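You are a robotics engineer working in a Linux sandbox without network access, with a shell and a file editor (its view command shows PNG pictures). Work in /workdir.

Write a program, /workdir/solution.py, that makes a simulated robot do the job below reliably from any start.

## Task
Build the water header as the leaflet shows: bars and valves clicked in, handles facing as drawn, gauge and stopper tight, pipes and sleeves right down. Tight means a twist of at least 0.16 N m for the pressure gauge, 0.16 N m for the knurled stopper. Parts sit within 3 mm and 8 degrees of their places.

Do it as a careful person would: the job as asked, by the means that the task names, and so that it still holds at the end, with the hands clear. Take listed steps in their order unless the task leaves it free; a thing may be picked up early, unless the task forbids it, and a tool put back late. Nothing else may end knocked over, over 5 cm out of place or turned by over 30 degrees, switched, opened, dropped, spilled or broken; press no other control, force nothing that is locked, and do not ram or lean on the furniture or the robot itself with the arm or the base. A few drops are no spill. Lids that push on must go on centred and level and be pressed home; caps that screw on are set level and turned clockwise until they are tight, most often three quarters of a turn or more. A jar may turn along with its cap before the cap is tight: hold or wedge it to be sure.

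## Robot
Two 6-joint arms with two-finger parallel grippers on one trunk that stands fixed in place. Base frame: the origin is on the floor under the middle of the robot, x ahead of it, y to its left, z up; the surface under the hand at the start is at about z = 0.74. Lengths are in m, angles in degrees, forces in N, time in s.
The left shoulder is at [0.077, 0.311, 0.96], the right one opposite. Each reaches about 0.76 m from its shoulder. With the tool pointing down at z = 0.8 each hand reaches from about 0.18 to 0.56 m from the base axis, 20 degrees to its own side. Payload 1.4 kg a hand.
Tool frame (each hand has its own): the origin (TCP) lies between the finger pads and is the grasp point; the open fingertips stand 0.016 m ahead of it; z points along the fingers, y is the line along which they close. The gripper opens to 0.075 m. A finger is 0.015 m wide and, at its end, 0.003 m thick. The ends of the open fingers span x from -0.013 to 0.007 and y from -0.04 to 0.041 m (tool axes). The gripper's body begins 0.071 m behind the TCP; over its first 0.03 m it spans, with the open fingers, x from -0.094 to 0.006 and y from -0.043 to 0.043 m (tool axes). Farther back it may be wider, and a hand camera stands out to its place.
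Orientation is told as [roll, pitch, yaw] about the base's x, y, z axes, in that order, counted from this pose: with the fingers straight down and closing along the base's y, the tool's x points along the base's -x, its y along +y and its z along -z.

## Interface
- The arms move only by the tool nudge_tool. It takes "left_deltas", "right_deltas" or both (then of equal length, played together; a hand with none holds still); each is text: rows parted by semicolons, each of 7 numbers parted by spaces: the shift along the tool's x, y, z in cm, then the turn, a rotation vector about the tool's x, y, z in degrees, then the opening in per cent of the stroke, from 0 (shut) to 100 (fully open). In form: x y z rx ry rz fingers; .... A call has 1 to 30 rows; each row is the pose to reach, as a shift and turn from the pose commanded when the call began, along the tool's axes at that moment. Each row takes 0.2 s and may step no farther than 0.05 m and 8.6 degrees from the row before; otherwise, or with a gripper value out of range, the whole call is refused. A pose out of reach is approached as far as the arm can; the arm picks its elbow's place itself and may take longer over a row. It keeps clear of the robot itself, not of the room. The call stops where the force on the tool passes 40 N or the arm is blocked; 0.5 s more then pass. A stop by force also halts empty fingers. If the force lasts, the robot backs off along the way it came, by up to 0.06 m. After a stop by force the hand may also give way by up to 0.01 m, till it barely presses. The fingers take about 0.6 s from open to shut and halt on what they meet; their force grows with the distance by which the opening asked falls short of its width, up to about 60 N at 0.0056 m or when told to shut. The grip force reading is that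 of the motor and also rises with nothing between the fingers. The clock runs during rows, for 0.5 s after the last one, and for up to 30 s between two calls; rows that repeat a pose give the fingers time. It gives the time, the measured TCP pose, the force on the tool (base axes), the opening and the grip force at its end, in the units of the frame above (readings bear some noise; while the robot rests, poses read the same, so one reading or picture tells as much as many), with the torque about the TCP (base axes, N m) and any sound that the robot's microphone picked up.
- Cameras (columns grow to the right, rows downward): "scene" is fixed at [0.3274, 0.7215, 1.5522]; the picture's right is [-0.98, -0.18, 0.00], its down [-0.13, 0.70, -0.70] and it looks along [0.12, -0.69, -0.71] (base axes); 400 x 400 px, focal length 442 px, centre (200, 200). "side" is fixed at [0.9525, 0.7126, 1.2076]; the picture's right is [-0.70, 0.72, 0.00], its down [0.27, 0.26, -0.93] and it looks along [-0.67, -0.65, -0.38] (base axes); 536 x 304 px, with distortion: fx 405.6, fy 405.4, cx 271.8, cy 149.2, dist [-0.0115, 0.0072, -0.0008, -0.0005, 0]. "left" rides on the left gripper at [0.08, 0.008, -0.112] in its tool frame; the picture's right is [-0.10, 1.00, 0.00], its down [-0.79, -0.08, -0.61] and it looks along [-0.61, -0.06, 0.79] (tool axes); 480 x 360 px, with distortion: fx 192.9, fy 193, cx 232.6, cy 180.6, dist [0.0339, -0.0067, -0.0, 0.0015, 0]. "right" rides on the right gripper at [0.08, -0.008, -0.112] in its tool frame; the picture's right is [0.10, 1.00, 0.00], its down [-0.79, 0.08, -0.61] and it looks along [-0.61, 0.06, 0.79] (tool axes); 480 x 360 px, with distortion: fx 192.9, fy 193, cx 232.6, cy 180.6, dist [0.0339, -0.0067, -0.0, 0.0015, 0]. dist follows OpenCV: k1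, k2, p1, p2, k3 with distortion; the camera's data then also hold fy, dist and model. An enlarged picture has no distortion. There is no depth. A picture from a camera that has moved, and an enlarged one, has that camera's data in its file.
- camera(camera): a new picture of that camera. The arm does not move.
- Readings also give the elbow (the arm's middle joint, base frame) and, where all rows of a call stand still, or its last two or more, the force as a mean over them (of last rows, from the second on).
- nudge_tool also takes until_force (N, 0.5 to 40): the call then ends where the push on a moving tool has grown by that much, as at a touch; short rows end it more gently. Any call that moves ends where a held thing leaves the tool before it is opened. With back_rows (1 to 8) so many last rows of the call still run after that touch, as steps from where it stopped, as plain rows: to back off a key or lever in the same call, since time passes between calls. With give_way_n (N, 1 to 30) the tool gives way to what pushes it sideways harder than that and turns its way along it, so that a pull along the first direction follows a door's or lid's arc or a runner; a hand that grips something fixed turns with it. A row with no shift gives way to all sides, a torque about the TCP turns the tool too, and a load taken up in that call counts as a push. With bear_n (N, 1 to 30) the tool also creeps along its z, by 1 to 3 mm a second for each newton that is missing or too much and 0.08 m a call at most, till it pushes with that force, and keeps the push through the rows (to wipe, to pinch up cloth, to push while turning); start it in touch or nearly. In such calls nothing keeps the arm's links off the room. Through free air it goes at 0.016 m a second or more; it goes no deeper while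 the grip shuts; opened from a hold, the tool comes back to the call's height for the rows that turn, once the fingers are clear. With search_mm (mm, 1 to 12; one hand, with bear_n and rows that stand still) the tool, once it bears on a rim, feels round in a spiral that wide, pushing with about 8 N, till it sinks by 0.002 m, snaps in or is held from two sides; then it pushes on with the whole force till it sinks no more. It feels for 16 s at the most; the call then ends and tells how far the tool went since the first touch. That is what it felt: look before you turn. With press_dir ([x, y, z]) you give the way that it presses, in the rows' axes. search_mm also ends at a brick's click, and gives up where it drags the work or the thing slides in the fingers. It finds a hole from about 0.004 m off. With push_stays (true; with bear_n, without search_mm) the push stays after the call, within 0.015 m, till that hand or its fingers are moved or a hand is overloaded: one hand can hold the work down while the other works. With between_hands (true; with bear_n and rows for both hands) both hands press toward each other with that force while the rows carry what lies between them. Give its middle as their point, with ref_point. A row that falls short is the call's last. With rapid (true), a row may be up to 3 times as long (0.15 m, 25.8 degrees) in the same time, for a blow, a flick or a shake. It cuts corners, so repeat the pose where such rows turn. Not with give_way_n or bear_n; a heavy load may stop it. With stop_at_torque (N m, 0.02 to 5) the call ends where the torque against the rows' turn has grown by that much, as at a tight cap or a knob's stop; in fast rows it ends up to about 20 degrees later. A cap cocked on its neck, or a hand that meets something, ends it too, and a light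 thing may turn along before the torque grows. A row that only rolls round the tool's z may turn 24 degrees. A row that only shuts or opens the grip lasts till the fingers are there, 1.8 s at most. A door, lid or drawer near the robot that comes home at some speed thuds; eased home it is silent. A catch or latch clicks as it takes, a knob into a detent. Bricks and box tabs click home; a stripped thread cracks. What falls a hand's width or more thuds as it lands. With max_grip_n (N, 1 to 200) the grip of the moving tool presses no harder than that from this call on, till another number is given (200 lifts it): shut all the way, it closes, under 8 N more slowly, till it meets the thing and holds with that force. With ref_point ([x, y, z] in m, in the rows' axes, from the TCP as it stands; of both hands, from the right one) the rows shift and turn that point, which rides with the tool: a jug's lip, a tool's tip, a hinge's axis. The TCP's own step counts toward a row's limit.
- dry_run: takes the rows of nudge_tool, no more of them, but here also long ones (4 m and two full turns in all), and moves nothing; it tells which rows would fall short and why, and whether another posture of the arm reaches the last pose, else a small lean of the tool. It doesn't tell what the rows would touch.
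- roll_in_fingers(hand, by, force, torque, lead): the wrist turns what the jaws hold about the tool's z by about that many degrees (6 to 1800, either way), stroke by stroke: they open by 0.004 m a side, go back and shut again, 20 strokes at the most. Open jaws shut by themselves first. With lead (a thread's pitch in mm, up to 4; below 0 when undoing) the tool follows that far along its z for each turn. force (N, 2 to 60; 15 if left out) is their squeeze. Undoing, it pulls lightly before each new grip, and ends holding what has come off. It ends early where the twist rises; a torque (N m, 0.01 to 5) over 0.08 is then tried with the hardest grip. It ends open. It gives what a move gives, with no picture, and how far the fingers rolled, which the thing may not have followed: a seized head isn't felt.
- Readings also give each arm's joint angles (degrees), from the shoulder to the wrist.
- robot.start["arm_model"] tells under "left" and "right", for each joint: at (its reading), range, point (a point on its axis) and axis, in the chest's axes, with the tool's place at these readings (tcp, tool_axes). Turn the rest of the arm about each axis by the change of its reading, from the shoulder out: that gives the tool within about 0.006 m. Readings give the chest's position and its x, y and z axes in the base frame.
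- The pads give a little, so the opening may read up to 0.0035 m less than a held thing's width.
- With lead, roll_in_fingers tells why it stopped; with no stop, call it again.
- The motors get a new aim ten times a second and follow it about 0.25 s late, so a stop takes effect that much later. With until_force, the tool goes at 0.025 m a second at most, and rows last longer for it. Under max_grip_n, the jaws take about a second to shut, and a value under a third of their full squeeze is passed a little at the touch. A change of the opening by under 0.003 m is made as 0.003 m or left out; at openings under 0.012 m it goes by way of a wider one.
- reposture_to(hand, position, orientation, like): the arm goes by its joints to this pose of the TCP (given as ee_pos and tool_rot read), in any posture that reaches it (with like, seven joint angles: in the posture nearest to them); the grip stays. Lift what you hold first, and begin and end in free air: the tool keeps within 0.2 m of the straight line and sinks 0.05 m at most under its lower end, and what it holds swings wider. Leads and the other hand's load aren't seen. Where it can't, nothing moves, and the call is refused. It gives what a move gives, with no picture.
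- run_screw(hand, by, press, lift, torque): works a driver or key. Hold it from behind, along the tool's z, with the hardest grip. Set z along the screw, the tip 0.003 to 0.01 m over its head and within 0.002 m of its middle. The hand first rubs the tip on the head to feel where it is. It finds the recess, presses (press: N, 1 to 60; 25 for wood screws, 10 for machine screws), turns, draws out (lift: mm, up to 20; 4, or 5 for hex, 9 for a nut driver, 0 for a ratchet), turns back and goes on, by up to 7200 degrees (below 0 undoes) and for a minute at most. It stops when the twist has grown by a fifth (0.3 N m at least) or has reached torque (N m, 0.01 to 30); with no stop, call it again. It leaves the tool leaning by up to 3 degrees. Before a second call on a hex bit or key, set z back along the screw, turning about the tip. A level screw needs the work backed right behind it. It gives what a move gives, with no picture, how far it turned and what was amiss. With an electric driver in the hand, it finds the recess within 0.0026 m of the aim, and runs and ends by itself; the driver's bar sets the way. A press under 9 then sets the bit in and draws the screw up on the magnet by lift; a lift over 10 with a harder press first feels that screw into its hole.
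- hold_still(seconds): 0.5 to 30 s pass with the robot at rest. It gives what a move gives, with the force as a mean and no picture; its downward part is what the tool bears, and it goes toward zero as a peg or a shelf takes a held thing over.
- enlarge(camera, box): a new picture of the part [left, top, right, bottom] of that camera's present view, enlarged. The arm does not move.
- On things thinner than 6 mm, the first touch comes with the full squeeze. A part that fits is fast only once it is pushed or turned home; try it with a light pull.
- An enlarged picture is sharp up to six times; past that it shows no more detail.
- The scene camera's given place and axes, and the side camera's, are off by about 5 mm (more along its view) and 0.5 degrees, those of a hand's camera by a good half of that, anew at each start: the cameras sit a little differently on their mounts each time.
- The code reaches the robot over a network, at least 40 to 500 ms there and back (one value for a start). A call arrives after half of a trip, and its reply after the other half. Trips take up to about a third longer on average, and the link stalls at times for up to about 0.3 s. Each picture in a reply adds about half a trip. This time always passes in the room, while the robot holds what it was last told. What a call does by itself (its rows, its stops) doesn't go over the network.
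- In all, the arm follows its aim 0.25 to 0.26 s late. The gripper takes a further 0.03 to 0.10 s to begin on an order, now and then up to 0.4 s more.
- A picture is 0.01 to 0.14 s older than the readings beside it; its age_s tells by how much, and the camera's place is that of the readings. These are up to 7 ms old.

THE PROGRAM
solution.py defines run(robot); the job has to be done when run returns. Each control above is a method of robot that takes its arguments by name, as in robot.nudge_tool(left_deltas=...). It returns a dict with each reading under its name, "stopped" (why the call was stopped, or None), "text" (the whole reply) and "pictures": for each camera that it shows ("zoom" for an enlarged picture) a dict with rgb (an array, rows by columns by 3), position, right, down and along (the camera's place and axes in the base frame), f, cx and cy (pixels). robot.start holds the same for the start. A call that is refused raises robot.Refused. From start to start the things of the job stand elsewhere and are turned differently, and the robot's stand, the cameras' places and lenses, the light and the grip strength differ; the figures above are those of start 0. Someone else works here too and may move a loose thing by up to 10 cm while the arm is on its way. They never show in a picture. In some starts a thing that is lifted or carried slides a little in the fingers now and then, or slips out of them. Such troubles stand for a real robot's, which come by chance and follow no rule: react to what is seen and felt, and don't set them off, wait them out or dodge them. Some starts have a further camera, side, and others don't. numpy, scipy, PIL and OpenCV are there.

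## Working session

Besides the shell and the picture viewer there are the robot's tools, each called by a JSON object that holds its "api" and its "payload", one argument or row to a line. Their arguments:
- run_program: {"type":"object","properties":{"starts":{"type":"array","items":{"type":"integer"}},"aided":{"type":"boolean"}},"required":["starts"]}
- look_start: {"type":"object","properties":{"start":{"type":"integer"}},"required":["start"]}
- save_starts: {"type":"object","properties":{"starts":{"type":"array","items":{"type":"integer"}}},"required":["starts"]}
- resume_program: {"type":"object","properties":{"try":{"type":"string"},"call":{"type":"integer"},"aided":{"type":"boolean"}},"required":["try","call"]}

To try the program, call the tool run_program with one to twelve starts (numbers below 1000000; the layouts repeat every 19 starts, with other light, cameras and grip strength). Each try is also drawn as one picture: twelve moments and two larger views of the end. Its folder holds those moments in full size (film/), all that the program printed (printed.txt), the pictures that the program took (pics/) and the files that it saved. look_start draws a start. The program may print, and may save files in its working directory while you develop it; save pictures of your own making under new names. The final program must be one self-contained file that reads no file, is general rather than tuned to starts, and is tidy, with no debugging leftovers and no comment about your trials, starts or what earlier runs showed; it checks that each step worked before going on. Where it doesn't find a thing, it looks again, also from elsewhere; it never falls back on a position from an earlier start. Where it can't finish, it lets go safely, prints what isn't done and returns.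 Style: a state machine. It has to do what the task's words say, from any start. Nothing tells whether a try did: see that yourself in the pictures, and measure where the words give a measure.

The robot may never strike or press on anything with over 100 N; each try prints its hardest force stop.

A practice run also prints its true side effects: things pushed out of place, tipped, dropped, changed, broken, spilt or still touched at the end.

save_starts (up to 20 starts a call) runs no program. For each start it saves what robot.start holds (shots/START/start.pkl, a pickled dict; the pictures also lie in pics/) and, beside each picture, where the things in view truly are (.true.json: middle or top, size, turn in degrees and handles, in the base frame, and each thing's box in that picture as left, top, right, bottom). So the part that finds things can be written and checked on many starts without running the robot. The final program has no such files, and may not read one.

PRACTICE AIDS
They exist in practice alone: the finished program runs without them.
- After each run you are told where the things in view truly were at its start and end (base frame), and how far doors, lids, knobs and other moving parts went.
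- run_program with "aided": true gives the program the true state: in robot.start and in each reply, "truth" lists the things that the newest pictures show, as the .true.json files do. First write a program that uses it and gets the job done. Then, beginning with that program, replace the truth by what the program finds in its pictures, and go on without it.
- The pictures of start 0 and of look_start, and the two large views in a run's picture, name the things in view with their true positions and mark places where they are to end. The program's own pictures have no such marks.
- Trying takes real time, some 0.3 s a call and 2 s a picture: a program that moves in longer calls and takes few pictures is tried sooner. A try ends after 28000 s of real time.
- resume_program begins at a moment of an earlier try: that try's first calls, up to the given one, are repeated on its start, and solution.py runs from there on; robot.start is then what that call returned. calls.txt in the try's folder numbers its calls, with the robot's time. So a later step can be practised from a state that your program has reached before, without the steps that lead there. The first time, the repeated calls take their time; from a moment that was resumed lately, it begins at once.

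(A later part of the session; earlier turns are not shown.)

```bash
cd /workdir && cat src/60_skills.py src/70_job.py
```

```text
# ---------------------------------------------------------------- handling parts

class Astray(Setback):
    """A part isn't where it was thought to be."""


class Hands(Chart):
    """Takes parts, sets them down, and fits them into their seats."""

    HOVER = 11 * MM

    def track(self, arms, part, points, spreads):
        """Finds a part anew in enlarged pictures; it is sought farther afield if it doesn't show well."""
        views = [self.zoom(arm, points) for arm in arms]
        for scale, searches in ((1, 1), (3, 2)):
            part.loosen(*np.multiply(spreads, scale))
            self.fit(views, searches)
            if part.support > 0.5:
                break
        if part.support < 0.3:
            raise Astray("the %s doesn't show where it should" % part.name)
        return views

    def check_hold(self, arm):
        if arm.width < self.move.width - 6 * MM or "left the" in self.text:
            arm.let_go()
            raise Astray("the %s has slipped from the hand" % self.move.part.name)

    def approach(self, move):
        """Brings the open fingers round a part."""
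        arm, part = move.arm, move.part
        part.put(move.start)
        self.grip(arm, move.opening)
        self.travel(arm, part.frame @ move.grip @ pose(-BACK_OFF * Z))
        for body in self.things:
            if body.name == "tray":
                body.loosen(2, 0.01, 0.01, 0.7)
        lean = 0.7 if part.frame[2, 2] > 0.99 else 2
        part.loosen(3, 0.7, lean, 3)
        self.look(arm, 2)
        self.track([arm], part, part.surround(12 * MM), (1, 0.3, lean / 2, 1))
        if norm(difference(part.frame, move.start)[:3]) > 15 * MM:
            raise Astray("the %s has moved" % part.name)
        self.glide(arm, part.frame @ move.grip, step=8 * MM, free=False)
        self.track([arm], part, part.surround(12 * MM), (0.5, 0.2, 0.3, 0.5))
        self.steer(arm, pose(), part.frame @ move.grip, np.array([0.7, 0.7, 1, 0.01, 0.01, 0.01]), 1.2 * MM, taps=4)

    def clasp(self, move, squeeze):
        """Shuts the fingers on a part, which centres it between the pads."""
        arm, part = move.arm, move.part
        self.grip(arm, 0, squeeze)
        self.command(arm, [arm.sent])
        if abs(arm.width + 1.5 * MM - move.width) > 3.5 * MM:
            self.grip(arm, move.opening)
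            self.glide(arm, arm.frame @ pose(-BACK_OFF * Z))
            raise Astray("the fingers didn't close on the %s as they should" % part.name)
        offset = difference(inverse(part.frame @ move.grip) @ arm.frame, pose())
        part.put(arm.frame @ inverse(move.grip @ twist_pose(offset * [1, 0, 1, 0, 1, 0])))
        arm.hold(part)
        part.cov = doubt(0.7, 0.7, 1, 1)

    def lift(self, move):
        arm, part = move.arm, move.part
        arm.weight = KINDS[part.name].weight
        self.glide(arm, shifted(arm.frame, 14 * MM * Z), shifted(arm.frame, LIFT * Z), step=8 * MM)
        self.check_hold(arm)
        self.track([arm], part, part.surround(12 * MM), (1, 1, 1.5, 1.5))

    def release(self, move):
        arm = move.arm
        arm.weight = 0
        self.relax(arm)
        self.grip(arm, move.opening)
        arm.let_go()
        self.glide(arm, arm.frame @ pose(-BACK_OFF * Z))

    def carry_to(self, move, frame):
        """Brings a held part to a frame, and sees how it lies in the fingers there."""
        arm, part = move.arm, move.part
        self.travel(arm, frame @ arm.grasp)
        self.check_hold(arm)
        part.loosen(1, 1, 1.5, 1.5)
        self.look(arm)
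        self.track([arm], part, part.surround(12 * MM), (0.7, 0.7, 1, 1))

    def lower(self, move, frame):
        """Lowers a held part onto the bench at a frame, and leaves it there."""
        arm = move.arm
        self.glide(arm, shifted(frame, 8 * MM * Z) @ arm.grasp)
        arm.weight = 0
        self.glide(arm, shifted(frame, -5 * MM * Z) @ arm.grasp, step=4 * MM, free=False)
        self.release(move)

    def set_down(self, move):
        part = move.part
        self.carry_to(move, shifted(move.end, LIFT * Z))
        self.lower(move, move.end)
        part.put(shifted(move.stand, (part.frame - move.end)[:3, 3] * [1, 1, 0]))
        part.cov = doubt(4, 0.3, 0.5 if move.stand[2, 2] > 0.9 else 3, 4)
        self.look(move.arm, 2)
        self.track([move.arm], part, part.surround(20 * MM), (1, 0.1, 0.2, 1))

    # ---- seats

    def target(self, seat, part, depth):
        """Where a part should be when it is so far in; a round one may keep its turn about its own axis."""
        frame = seat.sunk(depth)
        if part.shape.round:
            frame[:3, :3] = turn_onto(part.frame[:3, 2], frame[:3, 2]) @ part.frame[:3, :3]
        return frame

    @staticmethod
    def scope(seat, part):
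        """The points that a picture should hold while a part goes into its seat."""
        if part.shape.size > 0.05:
            return part.surround(10 * MM)
        return np.vstack([carry(seat.sunk(0), 0.025 * np.vstack([np.eye(3), -np.eye(3)])), part.middle])

    def post_watcher(self, arm, seat, part):
        """Has the other hand's camera look at a seat from the side."""
        watcher = self.other(arm)
        frame = self.viewpoint(watcher, seat.sunk(0)[:3, 3], [arm.eye], through=(part, seat.carrier))
        if frame is None:
            raise Setback("the %s hand can't see the seat" % watcher.hand)
        self.travel(watcher, frame)
        self.look(watcher, 2)

    def watch(self, seat, part, spreads=(0.3, 0.3, 0.3, 0.2)):
        seat.carrier.cov is None or seat.carrier.loosen(0.1, 0.02, 0.1, 0.02)
        return self.track(self.arms, part, self.scope(seat, part), spreads)

    def line_up(self, arm, seat):
        """Steers a held part until lowering the shoulder will take it into the mouth of its seat."""
        part, fitting = arm.held, seat.fitting
        weights = np.r_[1, 1, 1, fitting.levers]
        self.glide(arm, self.target(seat, part, -self.HOVER) @ arm.grasp, step=6 * MM)
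        self.watch(seat, part, (0.7, 0.7, 1, 0.5))
        for _ in range(6):
            if seat.depth(part) > -3 * MM:
                self.swing(arm, -0.6 * DEG)
            elif self.steer(arm, inverse(arm.grasp), self.target(seat, part, 0), weights, fitting.play, True, 0):
                return
            else:
                self.steer(arm, inverse(arm.grasp), self.target(seat, part, 0), weights, 0.9 * fitting.play, True, 4)
            self.watch(seat, part)

    def enter(self, move, seat):
        """Takes a held part into the mouth of its seat."""
        arm, part = move.arm, move.part
        spin = SPINS[norm(difference(seat.home @ SPINS, move.end)[:, 3:]).argmin()]
        seat.carrier.cov is None or seat.carrier.loosen(0.7, 0.3, 0.7, 0.2)
        self.carry_to(move, seat.sunk(-0.03) @ spin)
        self.post_watcher(arm, seat, part)
        self.watch(seat, part, (1, 1, 1, 1))
        for _ in range(6):
            self.line_up(arm, seat)
            self.swing(arm, arm.miss(inverse(arm.grasp), self.target(seat, part, 8 * MM), True)[2])
            self.watch(seat, part, (0.5, 1, 1, 0.5))
            if seat.fitting.pushes and seat.depth(part) < 4 * MM and seat.aside(part) < seat.fitting.play + MM:
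                self.push(arm, seat, 8 * MM, seat.fitting.pushes[0])
            if seat.depth(part) > 3 * MM and seat.aside(part) < 2.5 * MM:
                return
            self.glide(arm, shifted(arm.frame, (max(seat.depth(part), 0) + 0.025) * Z), step=7 * MM)
            self.check_hold(arm)
        raise Setback("the %s doesn't go into its seat" % part.name)

    def push(self, arm, seat, depth, force):
        """Pushes a held part toward a depth in its seat; tells if it was heard to click."""
        part = arm.held
        arm.weight = 0
        self.shove(arm, shifted(arm.frame, (seat.depth(part) - depth) * seat.home[:3, 2]), force)
        clicked = "snap" in self.text or "click" in self.text
        self.watch(seat, part, (0.7, 2, 1, 0.5))
        return clicked

    def sweep(self, move, seat):
        """How far the hand can turn about the axis of a seat: clockwise, and the other way."""
        arm, angles = move.arm, np.arange(-24, 25) * 6 * DEG
        frames = turned(arm.frame, np.outer(angles, seat.home[:3, 2]), seat.home[:3, 3])
        room = clearances(arm, frames, move.opening, self.obstacles(arm, [move.part]))
        blocked = np.nonzero((slack(arm.model.joints(frames)) < 7 * DEG) | (room < min(5 * MM, room[24] - MM)))[0]
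        return (angles[np.max(blocked[blocked < 24] + 1, initial=0)], angles[np.min(blocked[blocked > 24] - 1, initial=48)])

    def wind(self, arm, seat, angle, force=0.0):
        """Turns the hand about the axis of a seat while it pushes down."""
        angles = np.linspace(0, angle, int(abs(angle) / (6.5 * DEG)) + 2)[1:]
        path = arm.model.joints(turned(arm.frame, np.outer(angles, seat.home[:3, 2]), seat.home[:3, 3]))
        aims = arm.aims(path) + arm.strain(path, -force * Z, np.zeros(3))
        self.strive(arm, np.vstack([aims, aims[-1]]))

    def press_home(self, move, seat):
        """Pushes harder and harder until a part clicks in, or is home and goes no farther."""
        for force in seat.fitting.pushes:
            clicked = self.push(move.arm, seat, seat.fitting.depth, force)
            if clicked and seat.depth(move.part) > seat.fitting.depth - 2 * MM:
                return
# ---------------------------------------------------------------- the job

State = Enum("State", "CALIBRATE SURVEY CHOOSE INSPECT PICK SET_DOWN ENTER FASTEN CHECK RECOVER REVIEW DONE")

# Poses of the left hand (x, y, z, azimuth, tilt) from which its camera sees all of its side; the right hand mirrors them.
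SURVEY = np.array([(0.40, 0.10, 1.00, -15, 10), (0.27, 0.13, 1.00, -25, 2), (0.52, 0.12, 0.98, -20, 25),
                   (0.42, 0.30, 1.00, 0, 10), (0.40, 0.42, 0.97, -60, 25), (0.27, 0.36, 1.00, 0, 2),
                   (0.42, 0.17, 0.97, 50, 25), (0.43, 0.44, 1.00, 8, 10), (0.54, 0.36, 0.98, 5, 25)])


class Job(Hands):
    """The state machine: each state is a method that gives the next state."""

    def __init__(self, robot):
        super().__init__(robot)
        self.state, self.seats, self.seat, self.move, self.suspect = State.CALIBRATE, [], None, None, None
        self.views, self.shunned, self.surveys, self.setback = [], [], 0, None

    def step(self):
        try:
            self.state = getattr(self, "on_" + self.state.name.lower())()
        except Setback as setback:
            print("setback:", setback)
            self.setback, self.state = setback, State.RECOVER

    @property
    def loose(self):
        seated = [seat.part for seat in self.seats]
        return [body for body in self.things if body.name in KINDS and body not in seated]

    def visit(self, arm, stop):
        """Takes a picture from a pose of the survey, if the hand can get there."""
        x, y, z, azimuth, tilt = stop
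        side = np.sign(SHOULDER[arm.hand][1])
        frame = leaning(np.array([x, side * y, z]), side * azimuth * DEG, tilt * DEG)
        if slack(arm.model.joints(frame)) < DEG or clearances(arm, frame[None], arm.opening, self.obstacles(arm))[0] < 0.02:
            return []
        self.travel(arm, frame)
        return [self.snap(arm)]

    def on_calibrate(self):
        """Finds where the cameras sit on the hands, the colour of the light, and the board."""
        firsts = []
        for arm in self.arms:
            views = self.visit(arm, SURVEY[5]) + self.visit(arm, SURVEY[1]) + self.visit(arm, SURVEY[0])
            fingers = []
            for opening in (0.035, STROKE):
                self.grip(arm, opening)
                fingers.append(self.snap(arm, [130, 100, 340, 258]))
            self.calibrate_camera(arm, fingers)
            self.learn_tint(arm, views)
            firsts.append(views[-1])
            self.park(arm)
        with self.recalling(firsts):
            self.find_board(firsts)
        self.seats = leaflet(self.board)
        return State.SURVEY

    def on_survey(self):
        """Charts all loose things anew."""
        stops = SURVEY + bool(self.surveys) * RNG.uniform(-1, 1, SURVEY.shape) * [0.03, 0.04, 0.02, 15, 2]
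        self.surveys, tours = self.surveys + 1, []
        for arm in self.arms:
            self.grip(arm, STROKE)
            tours.append([view for stop in stops for view in self.visit(arm, stop)])
            self.park(arm)
        views = [view for pair in zip_longest(*tours) for view in pair if view]
        loose = self.loose
        self.things = [body for body in self.things if body not in loose and body.name not in ("tray", "leaflet")]
        self.review(views[:14], 2)
        self.find_furniture(views)
        self.review(views, 2)
        self.find_parts(views + self.views, self.region())
        return State.CHOOSE

    def on_choose(self):
        """Chooses the next seat in the leaflet's order, a part for it, and the part's first move."""
        waiting = [seat for seat in self.seats if not seat.done and seat.ready and seat.failures < 8]
        if not waiting:
            return State.REVIEW
        waiting = [seat for seat in waiting if seat.stage == waiting[0].stage]
        for part in self.loose:
            if part.shape.size < 0.05 and within(carry(inverse(self.board.frame), part.middle), BOARD_SPAN):
                self.seat, self.move = None, Planner(self, part, self.shunned).move(None)
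                if self.move:
                    return State.PICK
        for self.seat in waiting:
            parts = [part for part in self.loose if part.name == self.seat.name]
            moves = []
            for part in sorted(parts, key=lambda part: (part.frame[2, 2] < 0.9, -part.quality)):
                moves += filter(None, [Planner(self, part, self.shunned).move(self.seat)])
                if moves and moves[-1].cost < 5:
                    break
            if moves:
                self.move = min(moves, key=lambda move: move.cost)
                return State.PICK
        waiting[0].failures += 2
        return State.SURVEY

    def on_pick(self):
        self.park(self.other(self.move.arm))
        self.approach(self.move)
        self.views = []
        self.clasp(self.move, KINDS[self.move.part.name].squeeze)
        self.lift(self.move)
        return State.ENTER if self.move.stand is None else State.SET_DOWN

    def on_set_down(self):
        self.set_down(self.move)
        return State.CHOOSE

    def on_enter(self):
        self.enter(self.move, self.seat)
        self.seat.part = self.move.part
        return State.FASTEN

    def on_fasten(self):
        if self.seat.fitting.pushes:
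            self.press_home(self.move, self.seat)
        self.release(self.move)
        return State.CHECK

    def on_check(self):
        seat = self.seat
        self.watch(seat, seat.part, (1, 1, 1, 1))
        seat.done = True
        self.park(self.other(self.move.arm))
        return State.CHOOSE

    def on_recover(self):
        return State.DONE

    def on_review(self):
        return State.DONE


def run(robot):
    job = Job(robot)
    while job.state is not State.DONE:
        job.step()
```

```bash
cd /workdir && cat src/35_finder.py debug.py exp/x1.py exp/r1.py build.py L
```

```text
# ---------------------------------------------------------------- finding things

TELLING = np.array([0, 1, 1, 1.3, 2, 2, 0.7, 2, 0.3, 1, 0.6, 1])


def within(points, region):
    return ((points[..., :2] > region[0]) & (points[..., :2] < region[1])).all(-1)


class Finder:
    """Searches views for the pose at which a shape covers the most of its own colours and the least of the bench."""

    def __init__(self, views):
        self.views = views
        ground = LIKENESS[:, [BENCH, WOOD]].max(1, keepdims=True)
        table = np.clip(1.3 * LIKENESS - 0.7 * ground - 0.3, -1, 1)
        table[:, ANY] = -0.7 * ground[:, 0]
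        table = np.clip(100 * table, -100, 100).astype(np.int8)
        self.votes = []
        for view in views:
            votes = table[view.likeness(cv2.GaussianBlur(view.rgb, (0, 0), 0.6))].astype(np.int16)
            wooden = (votes[..., ANY] < -50) * ~view.hidden * np.float32(1)
            red, blue, bright = np.moveaxis(colour_features(view.rgb) - view.tint.astype(np.float32), -1, 0)
            around = cv2.blur(bright * wooden, (35, 35)) / (cv2.blur(wooden, (35, 35)) + 1e-3)
            votes[..., WOOD] = np.clip(600 * (bright - around), -100, 100) * wooden
            votes[..., PAPER] = np.clip(500 * (blue - red - 0.22), -100, 100)
            votes = cv2.GaussianBlur(votes, (0, 0), 0.7).astype(np.int8)
            votes[view.hidden] = votes[[0, -1]] = votes[:, [0, -1]] = 0
            self.votes.append(votes)

    def explain(self, body):
        """A known body takes the votes of the pixels that it accounts for."""
        solids = [points for points, kind in zip(body.corners(), body.shape.material) if kind not in (WOOD, SHADE)]
        for view, votes in zip(self.views, self.votes):
            margin = int(1.5 + 1.5 * MM * view.f / norm(body.middle - view.eye))
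            votes[view.mask(solids, margin) & (votes[..., ANY] > -55)] = 0

    def score(self, frames, swatches):
        """For each frame, the weighted votes for some swatches, and the weight of all that vote at all."""
        points, normals, materials, signs = swatches
        total, weight = np.zeros((2, len(frames)))
        middle, size = carry(frames, points.mean(0)), np.ptp(points, axis=0).max()
        world = carry(frames, points).astype(np.float32)
        for view, votes in zip(self.views, self.votes):
            pixels, depth = view.project(middle)
            some = np.nonzero(view.holds(pixels, -0.5 * size * view.f / depth[:, None]) & (depth > 0.03))[0]
            local = (world[some] - view.eye.astype(np.float32)) @ view.frame[:3, :3].astype(np.float32)
            scale = np.float32(view.f) / np.maximum(local[..., 2], 1e-3)
            column, row = (np.clip(local[..., i] * scale + np.float32(view.centre[i] + 0.5), 0, view.size[i] - 1)
                           .astype(np.int32) for i in (0, 1))
            facing = np.einsum("ni,nij->nj", unit(view.eye - middle[some]), frames[some, :3, :3]) @ normals.T > 0.1
            cast = votes[row, column, np.where(facing, materials, ANY)] * signs
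            share = np.minimum(view.f / depth[some] / 600, 1.3) ** 2 / 100
            total[some] += share * cast.mean(-1)
            weight[some] += share * abs(cast).mean(-1)
        return total, weight

    def cover(self, body, others):
        """The votes of the pixels in which a body would show among others, and the number of those pixels."""
        scene, total, area = Scene(others + [body]), 0.0, 1.0
        for view, votes in zip(self.views, self.votes):
            if view.sight(body) > 100:
                pixels = np.clip(view.project(carry(body.frame, body.shape.hull))[0], 0, view.size - 1).astype(int)
                low, high = pixels.min(0), pixels.max(0) + 1
                stride = 1 + int(np.sqrt((high - low).prod() / 900))
                pixels = np.mgrid[low[0]:high[0]:stride, low[1]:high[1]:stride].reshape(2, -1).T
                _, solid, material, _ = scene.cast(view.eye, view.rays(pixels))
                weights = TELLING[material] * stride ** 2 * (solid >= len(scene.solids) - len(body.shape.solids))
                total += weights @ votes[pixels[:, 1], pixels[:, 0], material] / 100
                area += weights @ view.shows(pixels)
        return total, area

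    def places(self, shape, region):
        """Clusters of points over the bench that most views show in a shape's main colour, the plainest first."""
        material, points = shape.swatches[2][self.main_swatches(shape)[0]], [np.zeros((0, 3))]
        for view, votes in zip(self.views, self.votes):
            pixels = np.argwhere(votes[..., material] > 40)[:, ::-1]
            if len(pixels):
                rays = view.rays(RNG.choice(pixels, 5000) + RNG.uniform(-0.5, 0.5, (5000, 2)))
                heights = BENCH_Z + RNG.uniform(0.002, 0.04 + min(2 * shape.size, 0.05), len(rays))
                points.append(view.eye + rays * ((heights - view.eye[2]) / np.minimum(rays[:, 2], -0.01))[:, None])
        points = np.vstack(points)
        points = points[within(points, region)]
        total, weight = self.score(pose(points), (0 * Z[None], Z[None], np.array([material]), 1))
        order = np.argsort(-total / (weight + 0.7))
        points, merits = points[order], (total / (weight + 0.7))[order]
        while len(points) and merits[0] > 0.15:
            near = norm((points - points[0])[:, :2]) < 0.012 + 0.5 * shape.size
            yield points[near & (merits > 0.6 * merits[0])]
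            points, merits = points[~near], merits[~near]

    @staticmethod
    def main_swatches(shape):
        materials = shape.swatches[2]
        return np.nonzero(materials == np.bincount(materials, TELLING[materials]).argmax())[0]

    def scatter(self, shape, ground, seeds):
        """Random frames in which a shape rests on the ground and has a swatch of its main colour over a seed."""
        count = int(20000 * shape.size)
        own = shape.swatches[0][RNG.choice(self.main_swatches(shape), count)]
        axes = turn(np.outer(RNG.uniform(-np.pi, np.pi, count), Z)) @ RNG.choice(shape.postures, count)
        return ground.rested(shape, pose(RNG.choice(seeds, count) - (axes @ own[..., None])[..., 0], axes))

    @staticmethod
    def grid(region):
        """Level frames all over a region of the bench that are turned no more than a little."""
        steps = [np.arange(low, high, 14 * MM) for low, high in region.T] + [[BENCH_Z], np.arange(-27, 28, 6) * DEG]
        rows = np.stack(np.meshgrid(*steps), -1).reshape(-1, 4)
        return pose(rows[:, :3], turn(np.outer(rows[:, 3], Z)))

    def climb(self, shape, ground, frames, schedule):
        """Improves frames by random steps, and thins them out on the way; the best come first."""
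        def merit(tries):
            total = self.score(tries, shape.swatches)[0]
            return total if shape.flat else total - abs(total) * ground.fault(shape, tries)

        half = (shape.high - shape.low) / 2
        spread = np.r_[0.004 + 0.12 * half, np.clip(0.007 / np.sqrt(half @ half - half ** 2), 0, 0.25)]
        spread[2:5] *= not shape.flat
        merits = merit(frames)
        for keep, size in schedule:
            frames = self.distinct(shape, frames[np.argsort(-merits)], keep)
            twists = RNG.normal(size=(len(frames), 30, 6)) * spread * size * RNG.uniform(0.3, 1.6, (30, 1))
            twists *= RNG.random(twists.shape) < 0.6
            twists[:, 0] = 0
            tries = frames[:, None] @ twist_about(twists, shape.middle)
            merits = merit(tries.reshape(-1, 4, 4)).reshape(len(frames), -1)
            frames, merits = tries[np.arange(len(frames)), merits.argmax(1)], merits.max(1)
        return frames[np.argsort(-merits)]

    def hunt_flat(self, shape, region):
        """Likely frames of a flat shape in a region, the best first."""
        frames = self.climb(shape, None, self.grid(region), ((30, 0.6), (12, 0.5), (6, 0.3), (4, 0.2), (3, 0.1)))
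        return frames[within(carry(frames, shape.middle), region)]

    def hunt(self, shape, ground, seeds):
        """Likely frames of a part that has its main colour at some seeds."""
        frames = self.climb(shape, ground, self.scatter(shape, ground, seeds), ((16, 1), (10, 1), (6, 0.7), (4, 0.5)))
        frames = np.concatenate([frames, self.variants(shape, ground, frames[0])])
        frames = self.climb(shape, ground, frames, ((16, 0.8), (12, 0.6), (8, 0.5), (5, 0.3), (4, 0.15)))
        frames = self.distinct(shape, frames, 3)
        if shape.round:
            upright = ground.rested(shape, pose(carry(frames[:1], shape.middle)))
            frames = self.distinct(shape, np.concatenate([upright, frames]), 4)
        return frames

    @staticmethod
    def variants(shape, ground, frame):
        """Other ways in which a shape might lie at the place of a frame."""
        longest = np.argmax(shape.high - shape.low)
        spins = frame[:3, :3] @ turn(np.outer(np.arange(4) * np.pi / 2, np.eye(3)[longest]))
        axes = [spins, turn(np.pi * Z) @ spins]
        if longest != 1:
            axes.append(turn(np.outer(np.arange(8) * np.pi / 4, Z)))
        axes = np.concatenate(axes)
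        frames = pose(carry(frame, shape.centroid) - axes @ shape.centroid, axes)
        return np.concatenate([frames, ground.rested(shape, frames)])

    @staticmethod
    def distinct(shape, frames, count):
        """The first frames that differ clearly from those before them."""
        marks = carry(frames, shape.middle)
        axes = frames[:, :3, 2:3] if shape.round else frames[:, :3, :3]
        left, chosen = np.arange(len(frames)), []
        while len(left) and len(chosen) < count:
            chosen.append(left[0])
            agree = (axes[left] * axes[left[0]]).sum(1)
            alike = (abs(agree) if shape.reversible else agree).min(1) > 0.85
            left = left[(norm(marks[left] - marks[left[0]]) > 0.004 + 0.3 * shape.size) | ~alike]
        return frames[chosen]


class Ground:
    """Maps of the heights on which a thing may rest: the least and the most that they can be."""

    CELL = 2 * MM

    def __init__(self, bodies):
        self.level, self.high = np.full((2, 600, 900), BENCH_Z, np.float32)
        for body in bodies:
            if body.shape.material[0] == WOOD:
                for corners, material in zip(body.corners(), body.shape.material):
                    outline, top = cv2.convexHull(self.cells(corners)[:, ::-1].copy()), corners[:, 2].max()
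                    if material == SHADE:
                        cv2.fillConvexPoly(self.level, outline, top - HOLE_DEPTH)
                    else:
                        for heights in (self.high, self.level)[:1 + (material == WOOD)]:
                            cv2.fillConvexPoly(heights, outline, top)
        self.low, self.high = cv2.erode(self.level, np.ones((5, 5))), cv2.dilate(self.high, np.ones((3, 3)))

    def cells(self, points):
        return np.clip((points[..., :2] + [0, 0.9]) / self.CELL + 0.5, 0, [599, 899]).astype(np.int32)

    def gaps(self, shape, frames, *maps):
        """How far a shape is above each of some maps, at each frame."""
        points = carry(frames, np.vstack([shape.swatches[0][::2], shape.hull]))
        rows, columns = np.moveaxis(self.cells(points), -1, 0)
        return [(points[..., 2] - heights[rows, columns]).min(-1) for heights in maps]

    def fault(self, shape, frames):
        """How much a shape floats or is sunk; 1 is too much to be believed."""
        low, high = self.gaps(shape, frames, self.low, self.high)
        return (np.maximum(high - MM, 0) + np.maximum(-low - MM, 0)) / (16 * MM)

    def rested(self, shape, frames):
        """The same frames, raised or lowered until a shape touches the ground."""
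        return shifted(frames, np.multiply.outer(-self.gaps(shape, frames, self.low)[0], Z))
# ---- development only
import pickle, time, os, traceback
np.set_printoptions(precision=2,suppress=True,linewidth=200)
class DBG: calls=0; t0=time.time(); fits=0; simt=0; pics=True; truth=None; file=None
def log(*a):
    if DBG.file is None: DBG.file=open('log.txt','a')
    print('[%d %.0fs r%.0f]'%(DBG.calls,DBG.simt,time.time()-DBG.t0),*a,file=DBG.file,flush=True)
def fmt(d): return '%s mm %s deg'%((d[:3]/MM).round(1),(d[3:]/DEG).round(1))
def desc(T):
    z=T[:3,2]; return 'at %s az %.0f tilt %.0f'%((T[:3,3]/MM).round(1),np.arctan2(z[1],z[0])/DEG,np.arccos(np.clip(-z[2],-1,1))/DEG)
class Proxy:
    def __init__(s,r): s.r=r; s.start=r.start; s.Refused=r.Refused; DBG.truth=r.start.get('truth'); s.last=r.start
    def __getattr__(s,n):
        f=getattr(s.r,n)
        def g(**k):
            DBG.calls+=1
            r=f(**k); DBG.simt=r.get('time_s',DBG.simt)
            if 'truth' in r: DBG.truth=r['truth']
            if n not in('camera','enlarge'):
                s.last=r; h=k.get('hand') or ('left' if 'left_deltas' in k else 'right')
                extra=[l for l in r['text'].split('\n') if l and not l.startswith(('left_','right_','chest','time_s','truth','stops so far')) and 'joints allow' not in l]
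                o={a:b for a,b in k.items() if 'deltas' not in a and a not in('position','orientation','hand')}
                if set(o)-{'max_grip_n'} or (extra and n!='reposture_to') or DBG.verbose: log('   call',n,h,o,'F',r[h+'_ft_force'],'w',r[h+'_gripper_width'],'|',' / '.join(extra)[:500])
            return r
        return g
DBG.verbose=False
def overlay(view,outline,k=1,text=''):
    im=cv2.resize(np.clip(view.rgb[...,::-1],0,255).astype('u1'),None,fx=k,fy=k,interpolation=cv2.INTER_CUBIC)
    for p,s in zip((outline.pixels+.5)*k-.5,getattr(outline,'share',np.ones(len(outline.points)))):
        cv2.circle(im,(int(p[0]*16),int(p[1]*16)),10,(0,255,0) if s>.4 else (255,0,255),-1,cv2.LINE_AA,4)
    cv2.putText(im,text,(3,12),0,.42,(255,255,0)); return im
_fit=Cell.fit
def _dfit(self,views,*a,**k):
    T=[x.frame for x in self.arms]; t=time.time(); f=_fit(self,views,*a,**k); out=[]
    for i,(view,o) in enumerate(zip(views,f.outlines)):
        if DBG.pics:
            os.makedirs('fit',exist_ok=True); cv2.imwrite('fit/%04d_%d.jpg'%(DBG.calls,i),overlay(view,o,1,''))
        out.append('%.2f/%d'%((o.share*o.length).sum()/(o.length.sum()+1e-9),len(o.points)))
    if DBG.fitlog: log('   fit',*[x.hand[0]+' '+fmt(difference(x.frame,t0))+(' held %.2f'%x.held.support if x.held else '') for x,t0 in zip(self.arms,T) if x.palm in f.slots],'sup',*out,'%.1fs'%(time.time()-t))
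    return f
Cell.fit=_dfit
def _named():
    out={}
    for n,v in list(globals().items()):
        if isinstance(v,(Shape,type,Fitting)) and not n.startswith('_'): out[n]=v
        elif isinstance(v,dict) and n.isupper(): out.update({(n,k):x for k,x in v.items() if isinstance(x,Shape) and not isinstance(k,Shape)})
        elif isinstance(v,list) and n.isupper(): out.update({(n,k):x for k,x in enumerate(v) if isinstance(x,Shape)})
    out.update({('State',s.name):s for s in State})
    return out
def checkpoint(obj,name):
    ids={id(v):k for k,v in _named().items()}
    class P(pickle.Pickler):
        def reducer_override(s,o):
            if isinstance(o,View): return View.__new__,(View,),{k:v for k,v in o.__dict__.items() if k not in('rgb','blurred','hidden') or (o in obj.views and k!='blurred')}|{'blurred':{}}
            return NotImplemented
        def persistent_id(s,o): return 'robot' if isinstance(o,Proxy) else ids.get(id(o))
    os.makedirs('ck',exist_ok=True)
    P(open('ck/%04d_%s.pkl'%(DBG.calls,name),'wb')).dump((obj,DBG.calls))
def restore(f,robot=None):
    names=_named()
    class U(pickle.Unpickler):
        def persistent_load(s,k): return robot if k=='robot' else names[k]
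    obj,DBG.calls=U(open(f,'rb')).load(); return obj
_tap=Cell.tap
def _dtap(self,arm,step):
    q=arm.q; _tap(self,arm,step)
    if DBG.taps: log('     tap',step/DEG,'got',(arm.q-q)/DEG)
Cell.tap=_dtap
DBG.taps=False; DBG.fitlog=False; DBG.stop=None; DBG.resume=None; DBG.hook=None
def where(b): return '%s(%s t%.0f)'%(b.name,' '.join('%.0f'%x for x in b.middle/MM),angle_between(b.frame[:3,2],Z)/DEG)
def rel(seat,part):
    d=difference(inverse(seat.sunk(0))@Hands.target(None,seat,part,0)@inverse(Hands.target(None,seat,part,0))@part.frame,inverse(seat.sunk(0))@Hands.target(None,seat,part,0))
    return 'xy %.1f %.1f depth %.1f rot %.1f %.1f %.1f'%(d[0]/MM,d[1]/MM,-d[2]/MM,*d[3:]/DEG)
def wrap_(cls,name,after):
    f=getattr(cls,name)
    def g(self,*a,**k):
        r=f(self,*a,**k); after(self,r,*a,**k); return r
    setattr(cls,name,g)
_track=Hands.track
def _dtrack(self,arms,part,points,spreads):
    F=part.frame; G=part.holder is not None and [a for a in self.arms if a.held][0].grasp
    try: return _track(self,arms,part,points,spreads)
    finally:
        a=[a for a in self.arms if a.held is part]
        if len(arms)==1 or not getattr(self,'seat',None): log('  track',part.name,'sup %.2f seen %.0f'%(part.support,part.seen/MM),('in hand '+fmt(difference(inverse(a[0].grasp),inverse(self.move.grip)))) if a else fmt(difference(part.frame,F)))
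        else:
            land=''
            if a and self.seat.depth(part)<-.002: e=a[0].miss(inverse(a[0].grasp),self.target(self.seat,part,0),True)[0]; land='land %.2f %.2f'%(-e[0]/MM,-e[1]/MM)
            log('  watch sup %.2f/%.2f'%(part.support,self.seat.carrier.support),rel(self.seat,part),land)
Hands.track=_dtrack
wrap_(Hands,'clasp',lambda s,r,m,q:log('  clasp width %.1f want %.1f'%(m.arm.width/MM,m.width/MM)))
wrap_(Hands,'approach',lambda s,r,m:log('  approach off',fmt(difference(m.arm.frame,m.part.frame@m.grip)),'part moved',fmt(difference(m.part.frame,m.start))))
wrap_(Cell,'shove',lambda s,r,a,f,F:log('  shove',F,'stop',s.stopped))
wrap_(Cell,'swing',lambda s,r,a,x:log('  swing %.1f'%(x/DEG),'F',a.force))
wrap_(Chart,'find_parts',lambda s,r,*a:log('  parts',' '.join(where(b)+'%.0f'%(100*b.quality) for b in s.loose),'MISSING',s.missing()))
_step=Job.step
def _dstep(self):
    s=self.state
    if s.name in('SURVEY','CHOOSE','ENTER','FASTEN','CHECK','RECOVER','INSPECT','REVIEW','SET_DOWN'): checkpoint(self,s.name)
    if s.name=='PICK':
        m=self.move; log('PICK',where(m.part),m.arm.hand,'cost %.1f w%.0f'%(m.cost,m.width/MM),desc(m.start@m.grip),'->',desc(m.end@m.grip),'seat' if m.stand is None else 'bench')
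    elif s.name=='RECOVER': log('RECOVER ***',self.setback)
    else: log(s.name)
    _step(self)
Job.step=_dstep
def run(robot):
    robot=Proxy(robot)
    job=restore(DBG.resume,robot) if DBG.resume else Job(robot)
    try:
        if DBG.hook and DBG.hook(job): return
        while job.state is not State.DONE and not (DBG.stop and DBG.stop(job)): job.step()
        checkpoint(job,'END')
    except Exception: log(traceback.format_exc()); raise
    finally: log('END done',[s.name for s in job.seats if s.done].__len__(),'of 19')
DBG.resume='/workdir/runs/038_start2/ck/0336_stroke.pkl'
def tq(j,arm): return 'F %s T %s'%(arm.force,j.robot.last[arm.hand+'_torque'])
def hook(j):
    m,seat=j.move,j.seat; arm,part=m.arm,m.part; total=0
    for k,force in enumerate((12,12,12,12,12,12,12,20,30,45,200)):
        j.grip(arm,0,force); arm.hold(part); lo,hi=j.sweep(m,seat); F=arm.frame; T=[]
        for h in range(3):
            j.wind(arm,seat,lo/3,2); T.append(j.robot.last[arm.hand+'_torque'][2])
        total+=difference(arm.frame,F)[5]/DEG; log('grip',force,j.robot.last[arm.hand+'_gripper_force'],'lo %.0f total %.0f'%(lo/DEG,total),'w',arm.width,T)
        j.relax(arm); j.grip(arm,m.opening); arm.let_go(); j.watch(seat,part,(.5,.5,.7,.2))
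        spin=turn_vector(seat.home[:3,:3].T@(arm.frame@inverse(m.grip))[:3,:3])[2]
        ideal=seat.sunk(seat.depth(part))@pose(axes=turn(np.outer(spin+np.linspace(0,88,15)*DEG,Z)))
        j.follow(arm,arm.model.joints(ideal@m.grip)); part.frame=ideal[-1]; log('off',fmt(difference(arm.frame,part.frame@m.grip)),tq(j,arm))
    return True
DBG.hook=hook
DBG.stop=lambda j: j.state is State.FASTEN and j.seat.stage==2
"""build.py [extra.py ...] -> solution.py = src/*.py (+ debug + extras)"""
import sys, glob
parts=[open(f).read().rstrip('\n') for f in sorted(glob.glob('/workdir/src/*.py'))]
if len(sys.argv)>1:
    parts.append(open('/workdir/debug.py').read())
    parts+=[open(f).read() for f in sys.argv[1:] if f!='-']
s='\n\n\n'.join(parts)+'\n'
compile(s,'solution.py','exec'); open('/workdir/solution.py','w').write(s); print(len(s.splitlines()),'lines')
#!/bin/bash
# L run [from-line] : shows logs
for f in /workdir/runs/$1*/log.txt; do echo "== $f"; cut -c1-${W:-200} $f | tail -n +${2:-1}; done
```

```bash
cd /workdir && ./L 039 | tail -50; ls runs/039_start2 runs/039_start2/fit | head -80; tail -20 runs/039_start2/printed.txt
```

```text
== /workdir/runs/039_start2/log.txt
[340 435s r238] grip 12 14.5 lo -84 total -83 w 0.0286 [0.14, 0.1, 0.09]
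[344 437s r244]   watch sup 0.74/0.69 xy -2.2 -0.6 depth 9.2 rot -1.8 0.1 0.0 
[345 441s r248] off [-3.  -1.8  1.6] mm [-0.5  0.3  0.2] deg F [-12.9  -2.9  -1.7] T [-0.04, -0.04, -0.07]
[349 449s r261] grip 12 14.5 lo -90 total -171 w 0.0283 [0.11, 0.09, 0.13]
[353 451s r266]   watch sup 0.70/0.70 xy -1.1 0.6 depth 9.9 rot 1.5 -0.5 -0.0 
[354 455s r269] off [-2.8 -1.5  1.5] mm [-0.   0.3  0. ] deg F [-12.5  -3.4  -0.5] T [-0.11, -0.08, -0.08]
[358 462s r282] grip 12 13.4 lo -90 total -260 w 0.0286 [0.1, 0.13, 0.14]
[362 464s r286]   watch sup 0.74/0.70 xy -1.3 0.2 depth 10.4 rot 1.0 -1.5 -0.0 
[363 469s r289] off [-1.7 -2.2  2.3] mm [-0.1  0.1 -0. ] deg F [-11.4  -4.4  -0.7] T [-0.05, -0.11, -0.06]
[367 477s r302] grip 12 9.1 lo -90 total -347 w 0.0288 [0.2, 0.22, 0.24]
[371 479s r307]   watch sup 0.65/0.69 xy -0.1 -0.5 depth 10.9 rot 0.7 -0.7 0.0 
[372 483s r310] off [-1.1 -2.1  0.7] mm [ 0.   0.1 -0.2] deg F [-10.8  -3.   -0.9] T [-0.12, -0.12, -0.11]
[376 490s r321] grip 12 9.8 lo -90 total -433 w 0.0288 [0.3, 0.24, 0.22]
[380 492s r326]   watch sup 0.76/0.70 xy -1.6 0.3 depth 10.4 rot 1.7 -2.8 0.0 
[381 497s r330] off [ 0.8 -1.5  4.6] mm [ 0.2 -0.5  0.4] deg F [-3.7  0.2  0.2] T [-0.07, -0.07, -0.1]
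[385 504s r341] grip 12 9.3 lo -96 total -525 w 0.0288 [0.27, 0.27, 0.16]
[389 506s r346]   watch sup 0.65/0.67 xy -0.2 -0.3 depth 10.9 rot 0.8 -0.5 -0.0 
[390 510s r350] off [-1.5 -3.1 -0.9] mm [-0.2  0.2 -0.2] deg F [-12.2  -3.3  -2.2] T [-0.06, -0.06, -0.1]
[394 517s r362] grip 12 11.3 lo -90 total -611 w 0.029 [0.31, 0.25, 0.23]
[398 520s r367]   watch sup 0.68/0.70 xy -1.5 -0.3 depth 10.9 rot -0.6 -1.5 0.0 
[399 524s r370] off [-2.2 -2.9  0.9] mm [-0.2  0.2 -0.2] deg F [-6.7 -1.4 -0.8] T [-0.03, -0.08, -0.11]
[403 531s r382] grip 20 17.5 lo -90 total -695 w 0.0288 [0.4, 0.37, 0.38]
[407 534s r388]   watch sup 0.73/0.70 xy -1.1 -0.2 depth 10.8 rot 0.6 -1.7 0.0 
[408 538s r392] off [ 0.3 -2.7  4.1] mm [ 0.3 -0.4  0. ] deg F [-8.2 -1.8 -0.4] T [-0.08, -0.1, -0.09]
[412 546s r405] grip 30 30.9 lo -96 total -784 w 0.0269 [0.51, 0.87, 0.55]
[416 548s r410]   watch sup 0.22/0.58 xy 16.4 -3.9 depth 7.6 rot -1.9 -0.8 -0.0 
[416 548s r410] Traceback (most recent call last):
  File "solution.py", line 2508, in run
    if DBG.hook and DBG.hook(job): return
                    ~~~~~~~~^^^^^
  File "solution.py", line 2525, in hook
    j.relax(arm); j.grip(arm,m.opening); arm.let_go(); j.watch(seat,part,(.5,.5,.7,.2))
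                                                       ~~~~~~~^^^^^^^^^^^^^^^^^^^^^^^^^
  File "solution.py", line 2188, in watch
    return self.track(self.arms, part, self.scope(seat, part), spreads)
           ~~~~~~~~~~^^^^^^^^^^^^^^^^^^^^^^^^^^^^^^^^^^^^^^^^^^^^^^^^^^
  File "solution.py", line 2480, in _dtrack
    try: return _track(self,arms,part,points,spreads)
                ~~~~~~^^^^^^^^^^^^^^^^^^^^^^^^^^^^^^^
  File "solution.py", line 2079, in track
    raise Astray("the %s doesn't show where it should" % part.name)
<run_path>.Astray: the stopper doesn't show where it should

[416 548s r410] END done 2 of 19
runs/039_start2:
calls.txt
film
film.png
fit
log.txt
pics
printed.txt
solution.py

runs/039_start2/fit:
0344_0.jpg
0344_1.jpg
0353_0.jpg
0353_1.jpg
0362_0.jpg
0362_1.jpg
0371_0.jpg
0371_1.jpg
0380_0.jpg
0380_1.jpg
0389_0.jpg
0389_1.jpg
0398_0.jpg
0398_1.jpg
0407_0.jpg
0407_1.jpg
0416_0.jpg
0416_1.jpg
Traceback (most recent call last):
  File "solution.py", line 2508, in run
    if DBG.hook and DBG.hook(job): return
                    ~~~~~~~~^^^^^
  File "solution.py", line 2525, in hook
    j.relax(arm); j.grip(arm,m.opening); arm.let_go(); j.watch(seat,part,(.5,.5,.7,.2))
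                                                       ~~~~~~~^^^^^^^^^^^^^^^^^^^^^^^^^
  File "solution.py", line 2188, in watch
    return self.track(self.arms, part, self.scope(seat, part), spreads)
           ~~~~~~~~~~^^^^^^^^^^^^^^^^^^^^^^^^^^^^^^^^^^^^^^^^^^^^^^^^^^
  File "solution.py", line 2480, in _dtrack
    try: return _track(self,arms,part,points,spreads)
                ~~~~~~^^^^^^^^^^^^^^^^^^^^^^^^^^^^^^^
  File "solution.py", line 2079, in track
    raise Astray("the %s doesn't show where it should" % part.name)
<run_path>.Astray: the stopper doesn't show where it should
```

```bash
cd /workdir && ./M 2 1 runs/039_start2/fit/0407_0.jpg runs/039_start2/fit/0407_1.jpg runs/039_start2/fit/0416_0.jpg runs/039_start2/fit/0416_1.jpg; tail -15 runs/039_start2/calls.txt | cut -c1-200
```

```text
402 529.4 s nudge_tool
403 531.3 s nudge_tool
404 532.3 s nudge_tool
405 533.7 s nudge_tool
406 533.8 s enlarge
407 534.0 s enlarge
408 537.9 s nudge_tool
409 539.3 s nudge_tool
410 541.7 s nudge_tool
411 543.5 s nudge_tool
412 545.8 s nudge_tool
413 546.8 s nudge_tool
414 547.8 s nudge_tool
415 547.9 s enlarge
416 548.0 s enlarge
```

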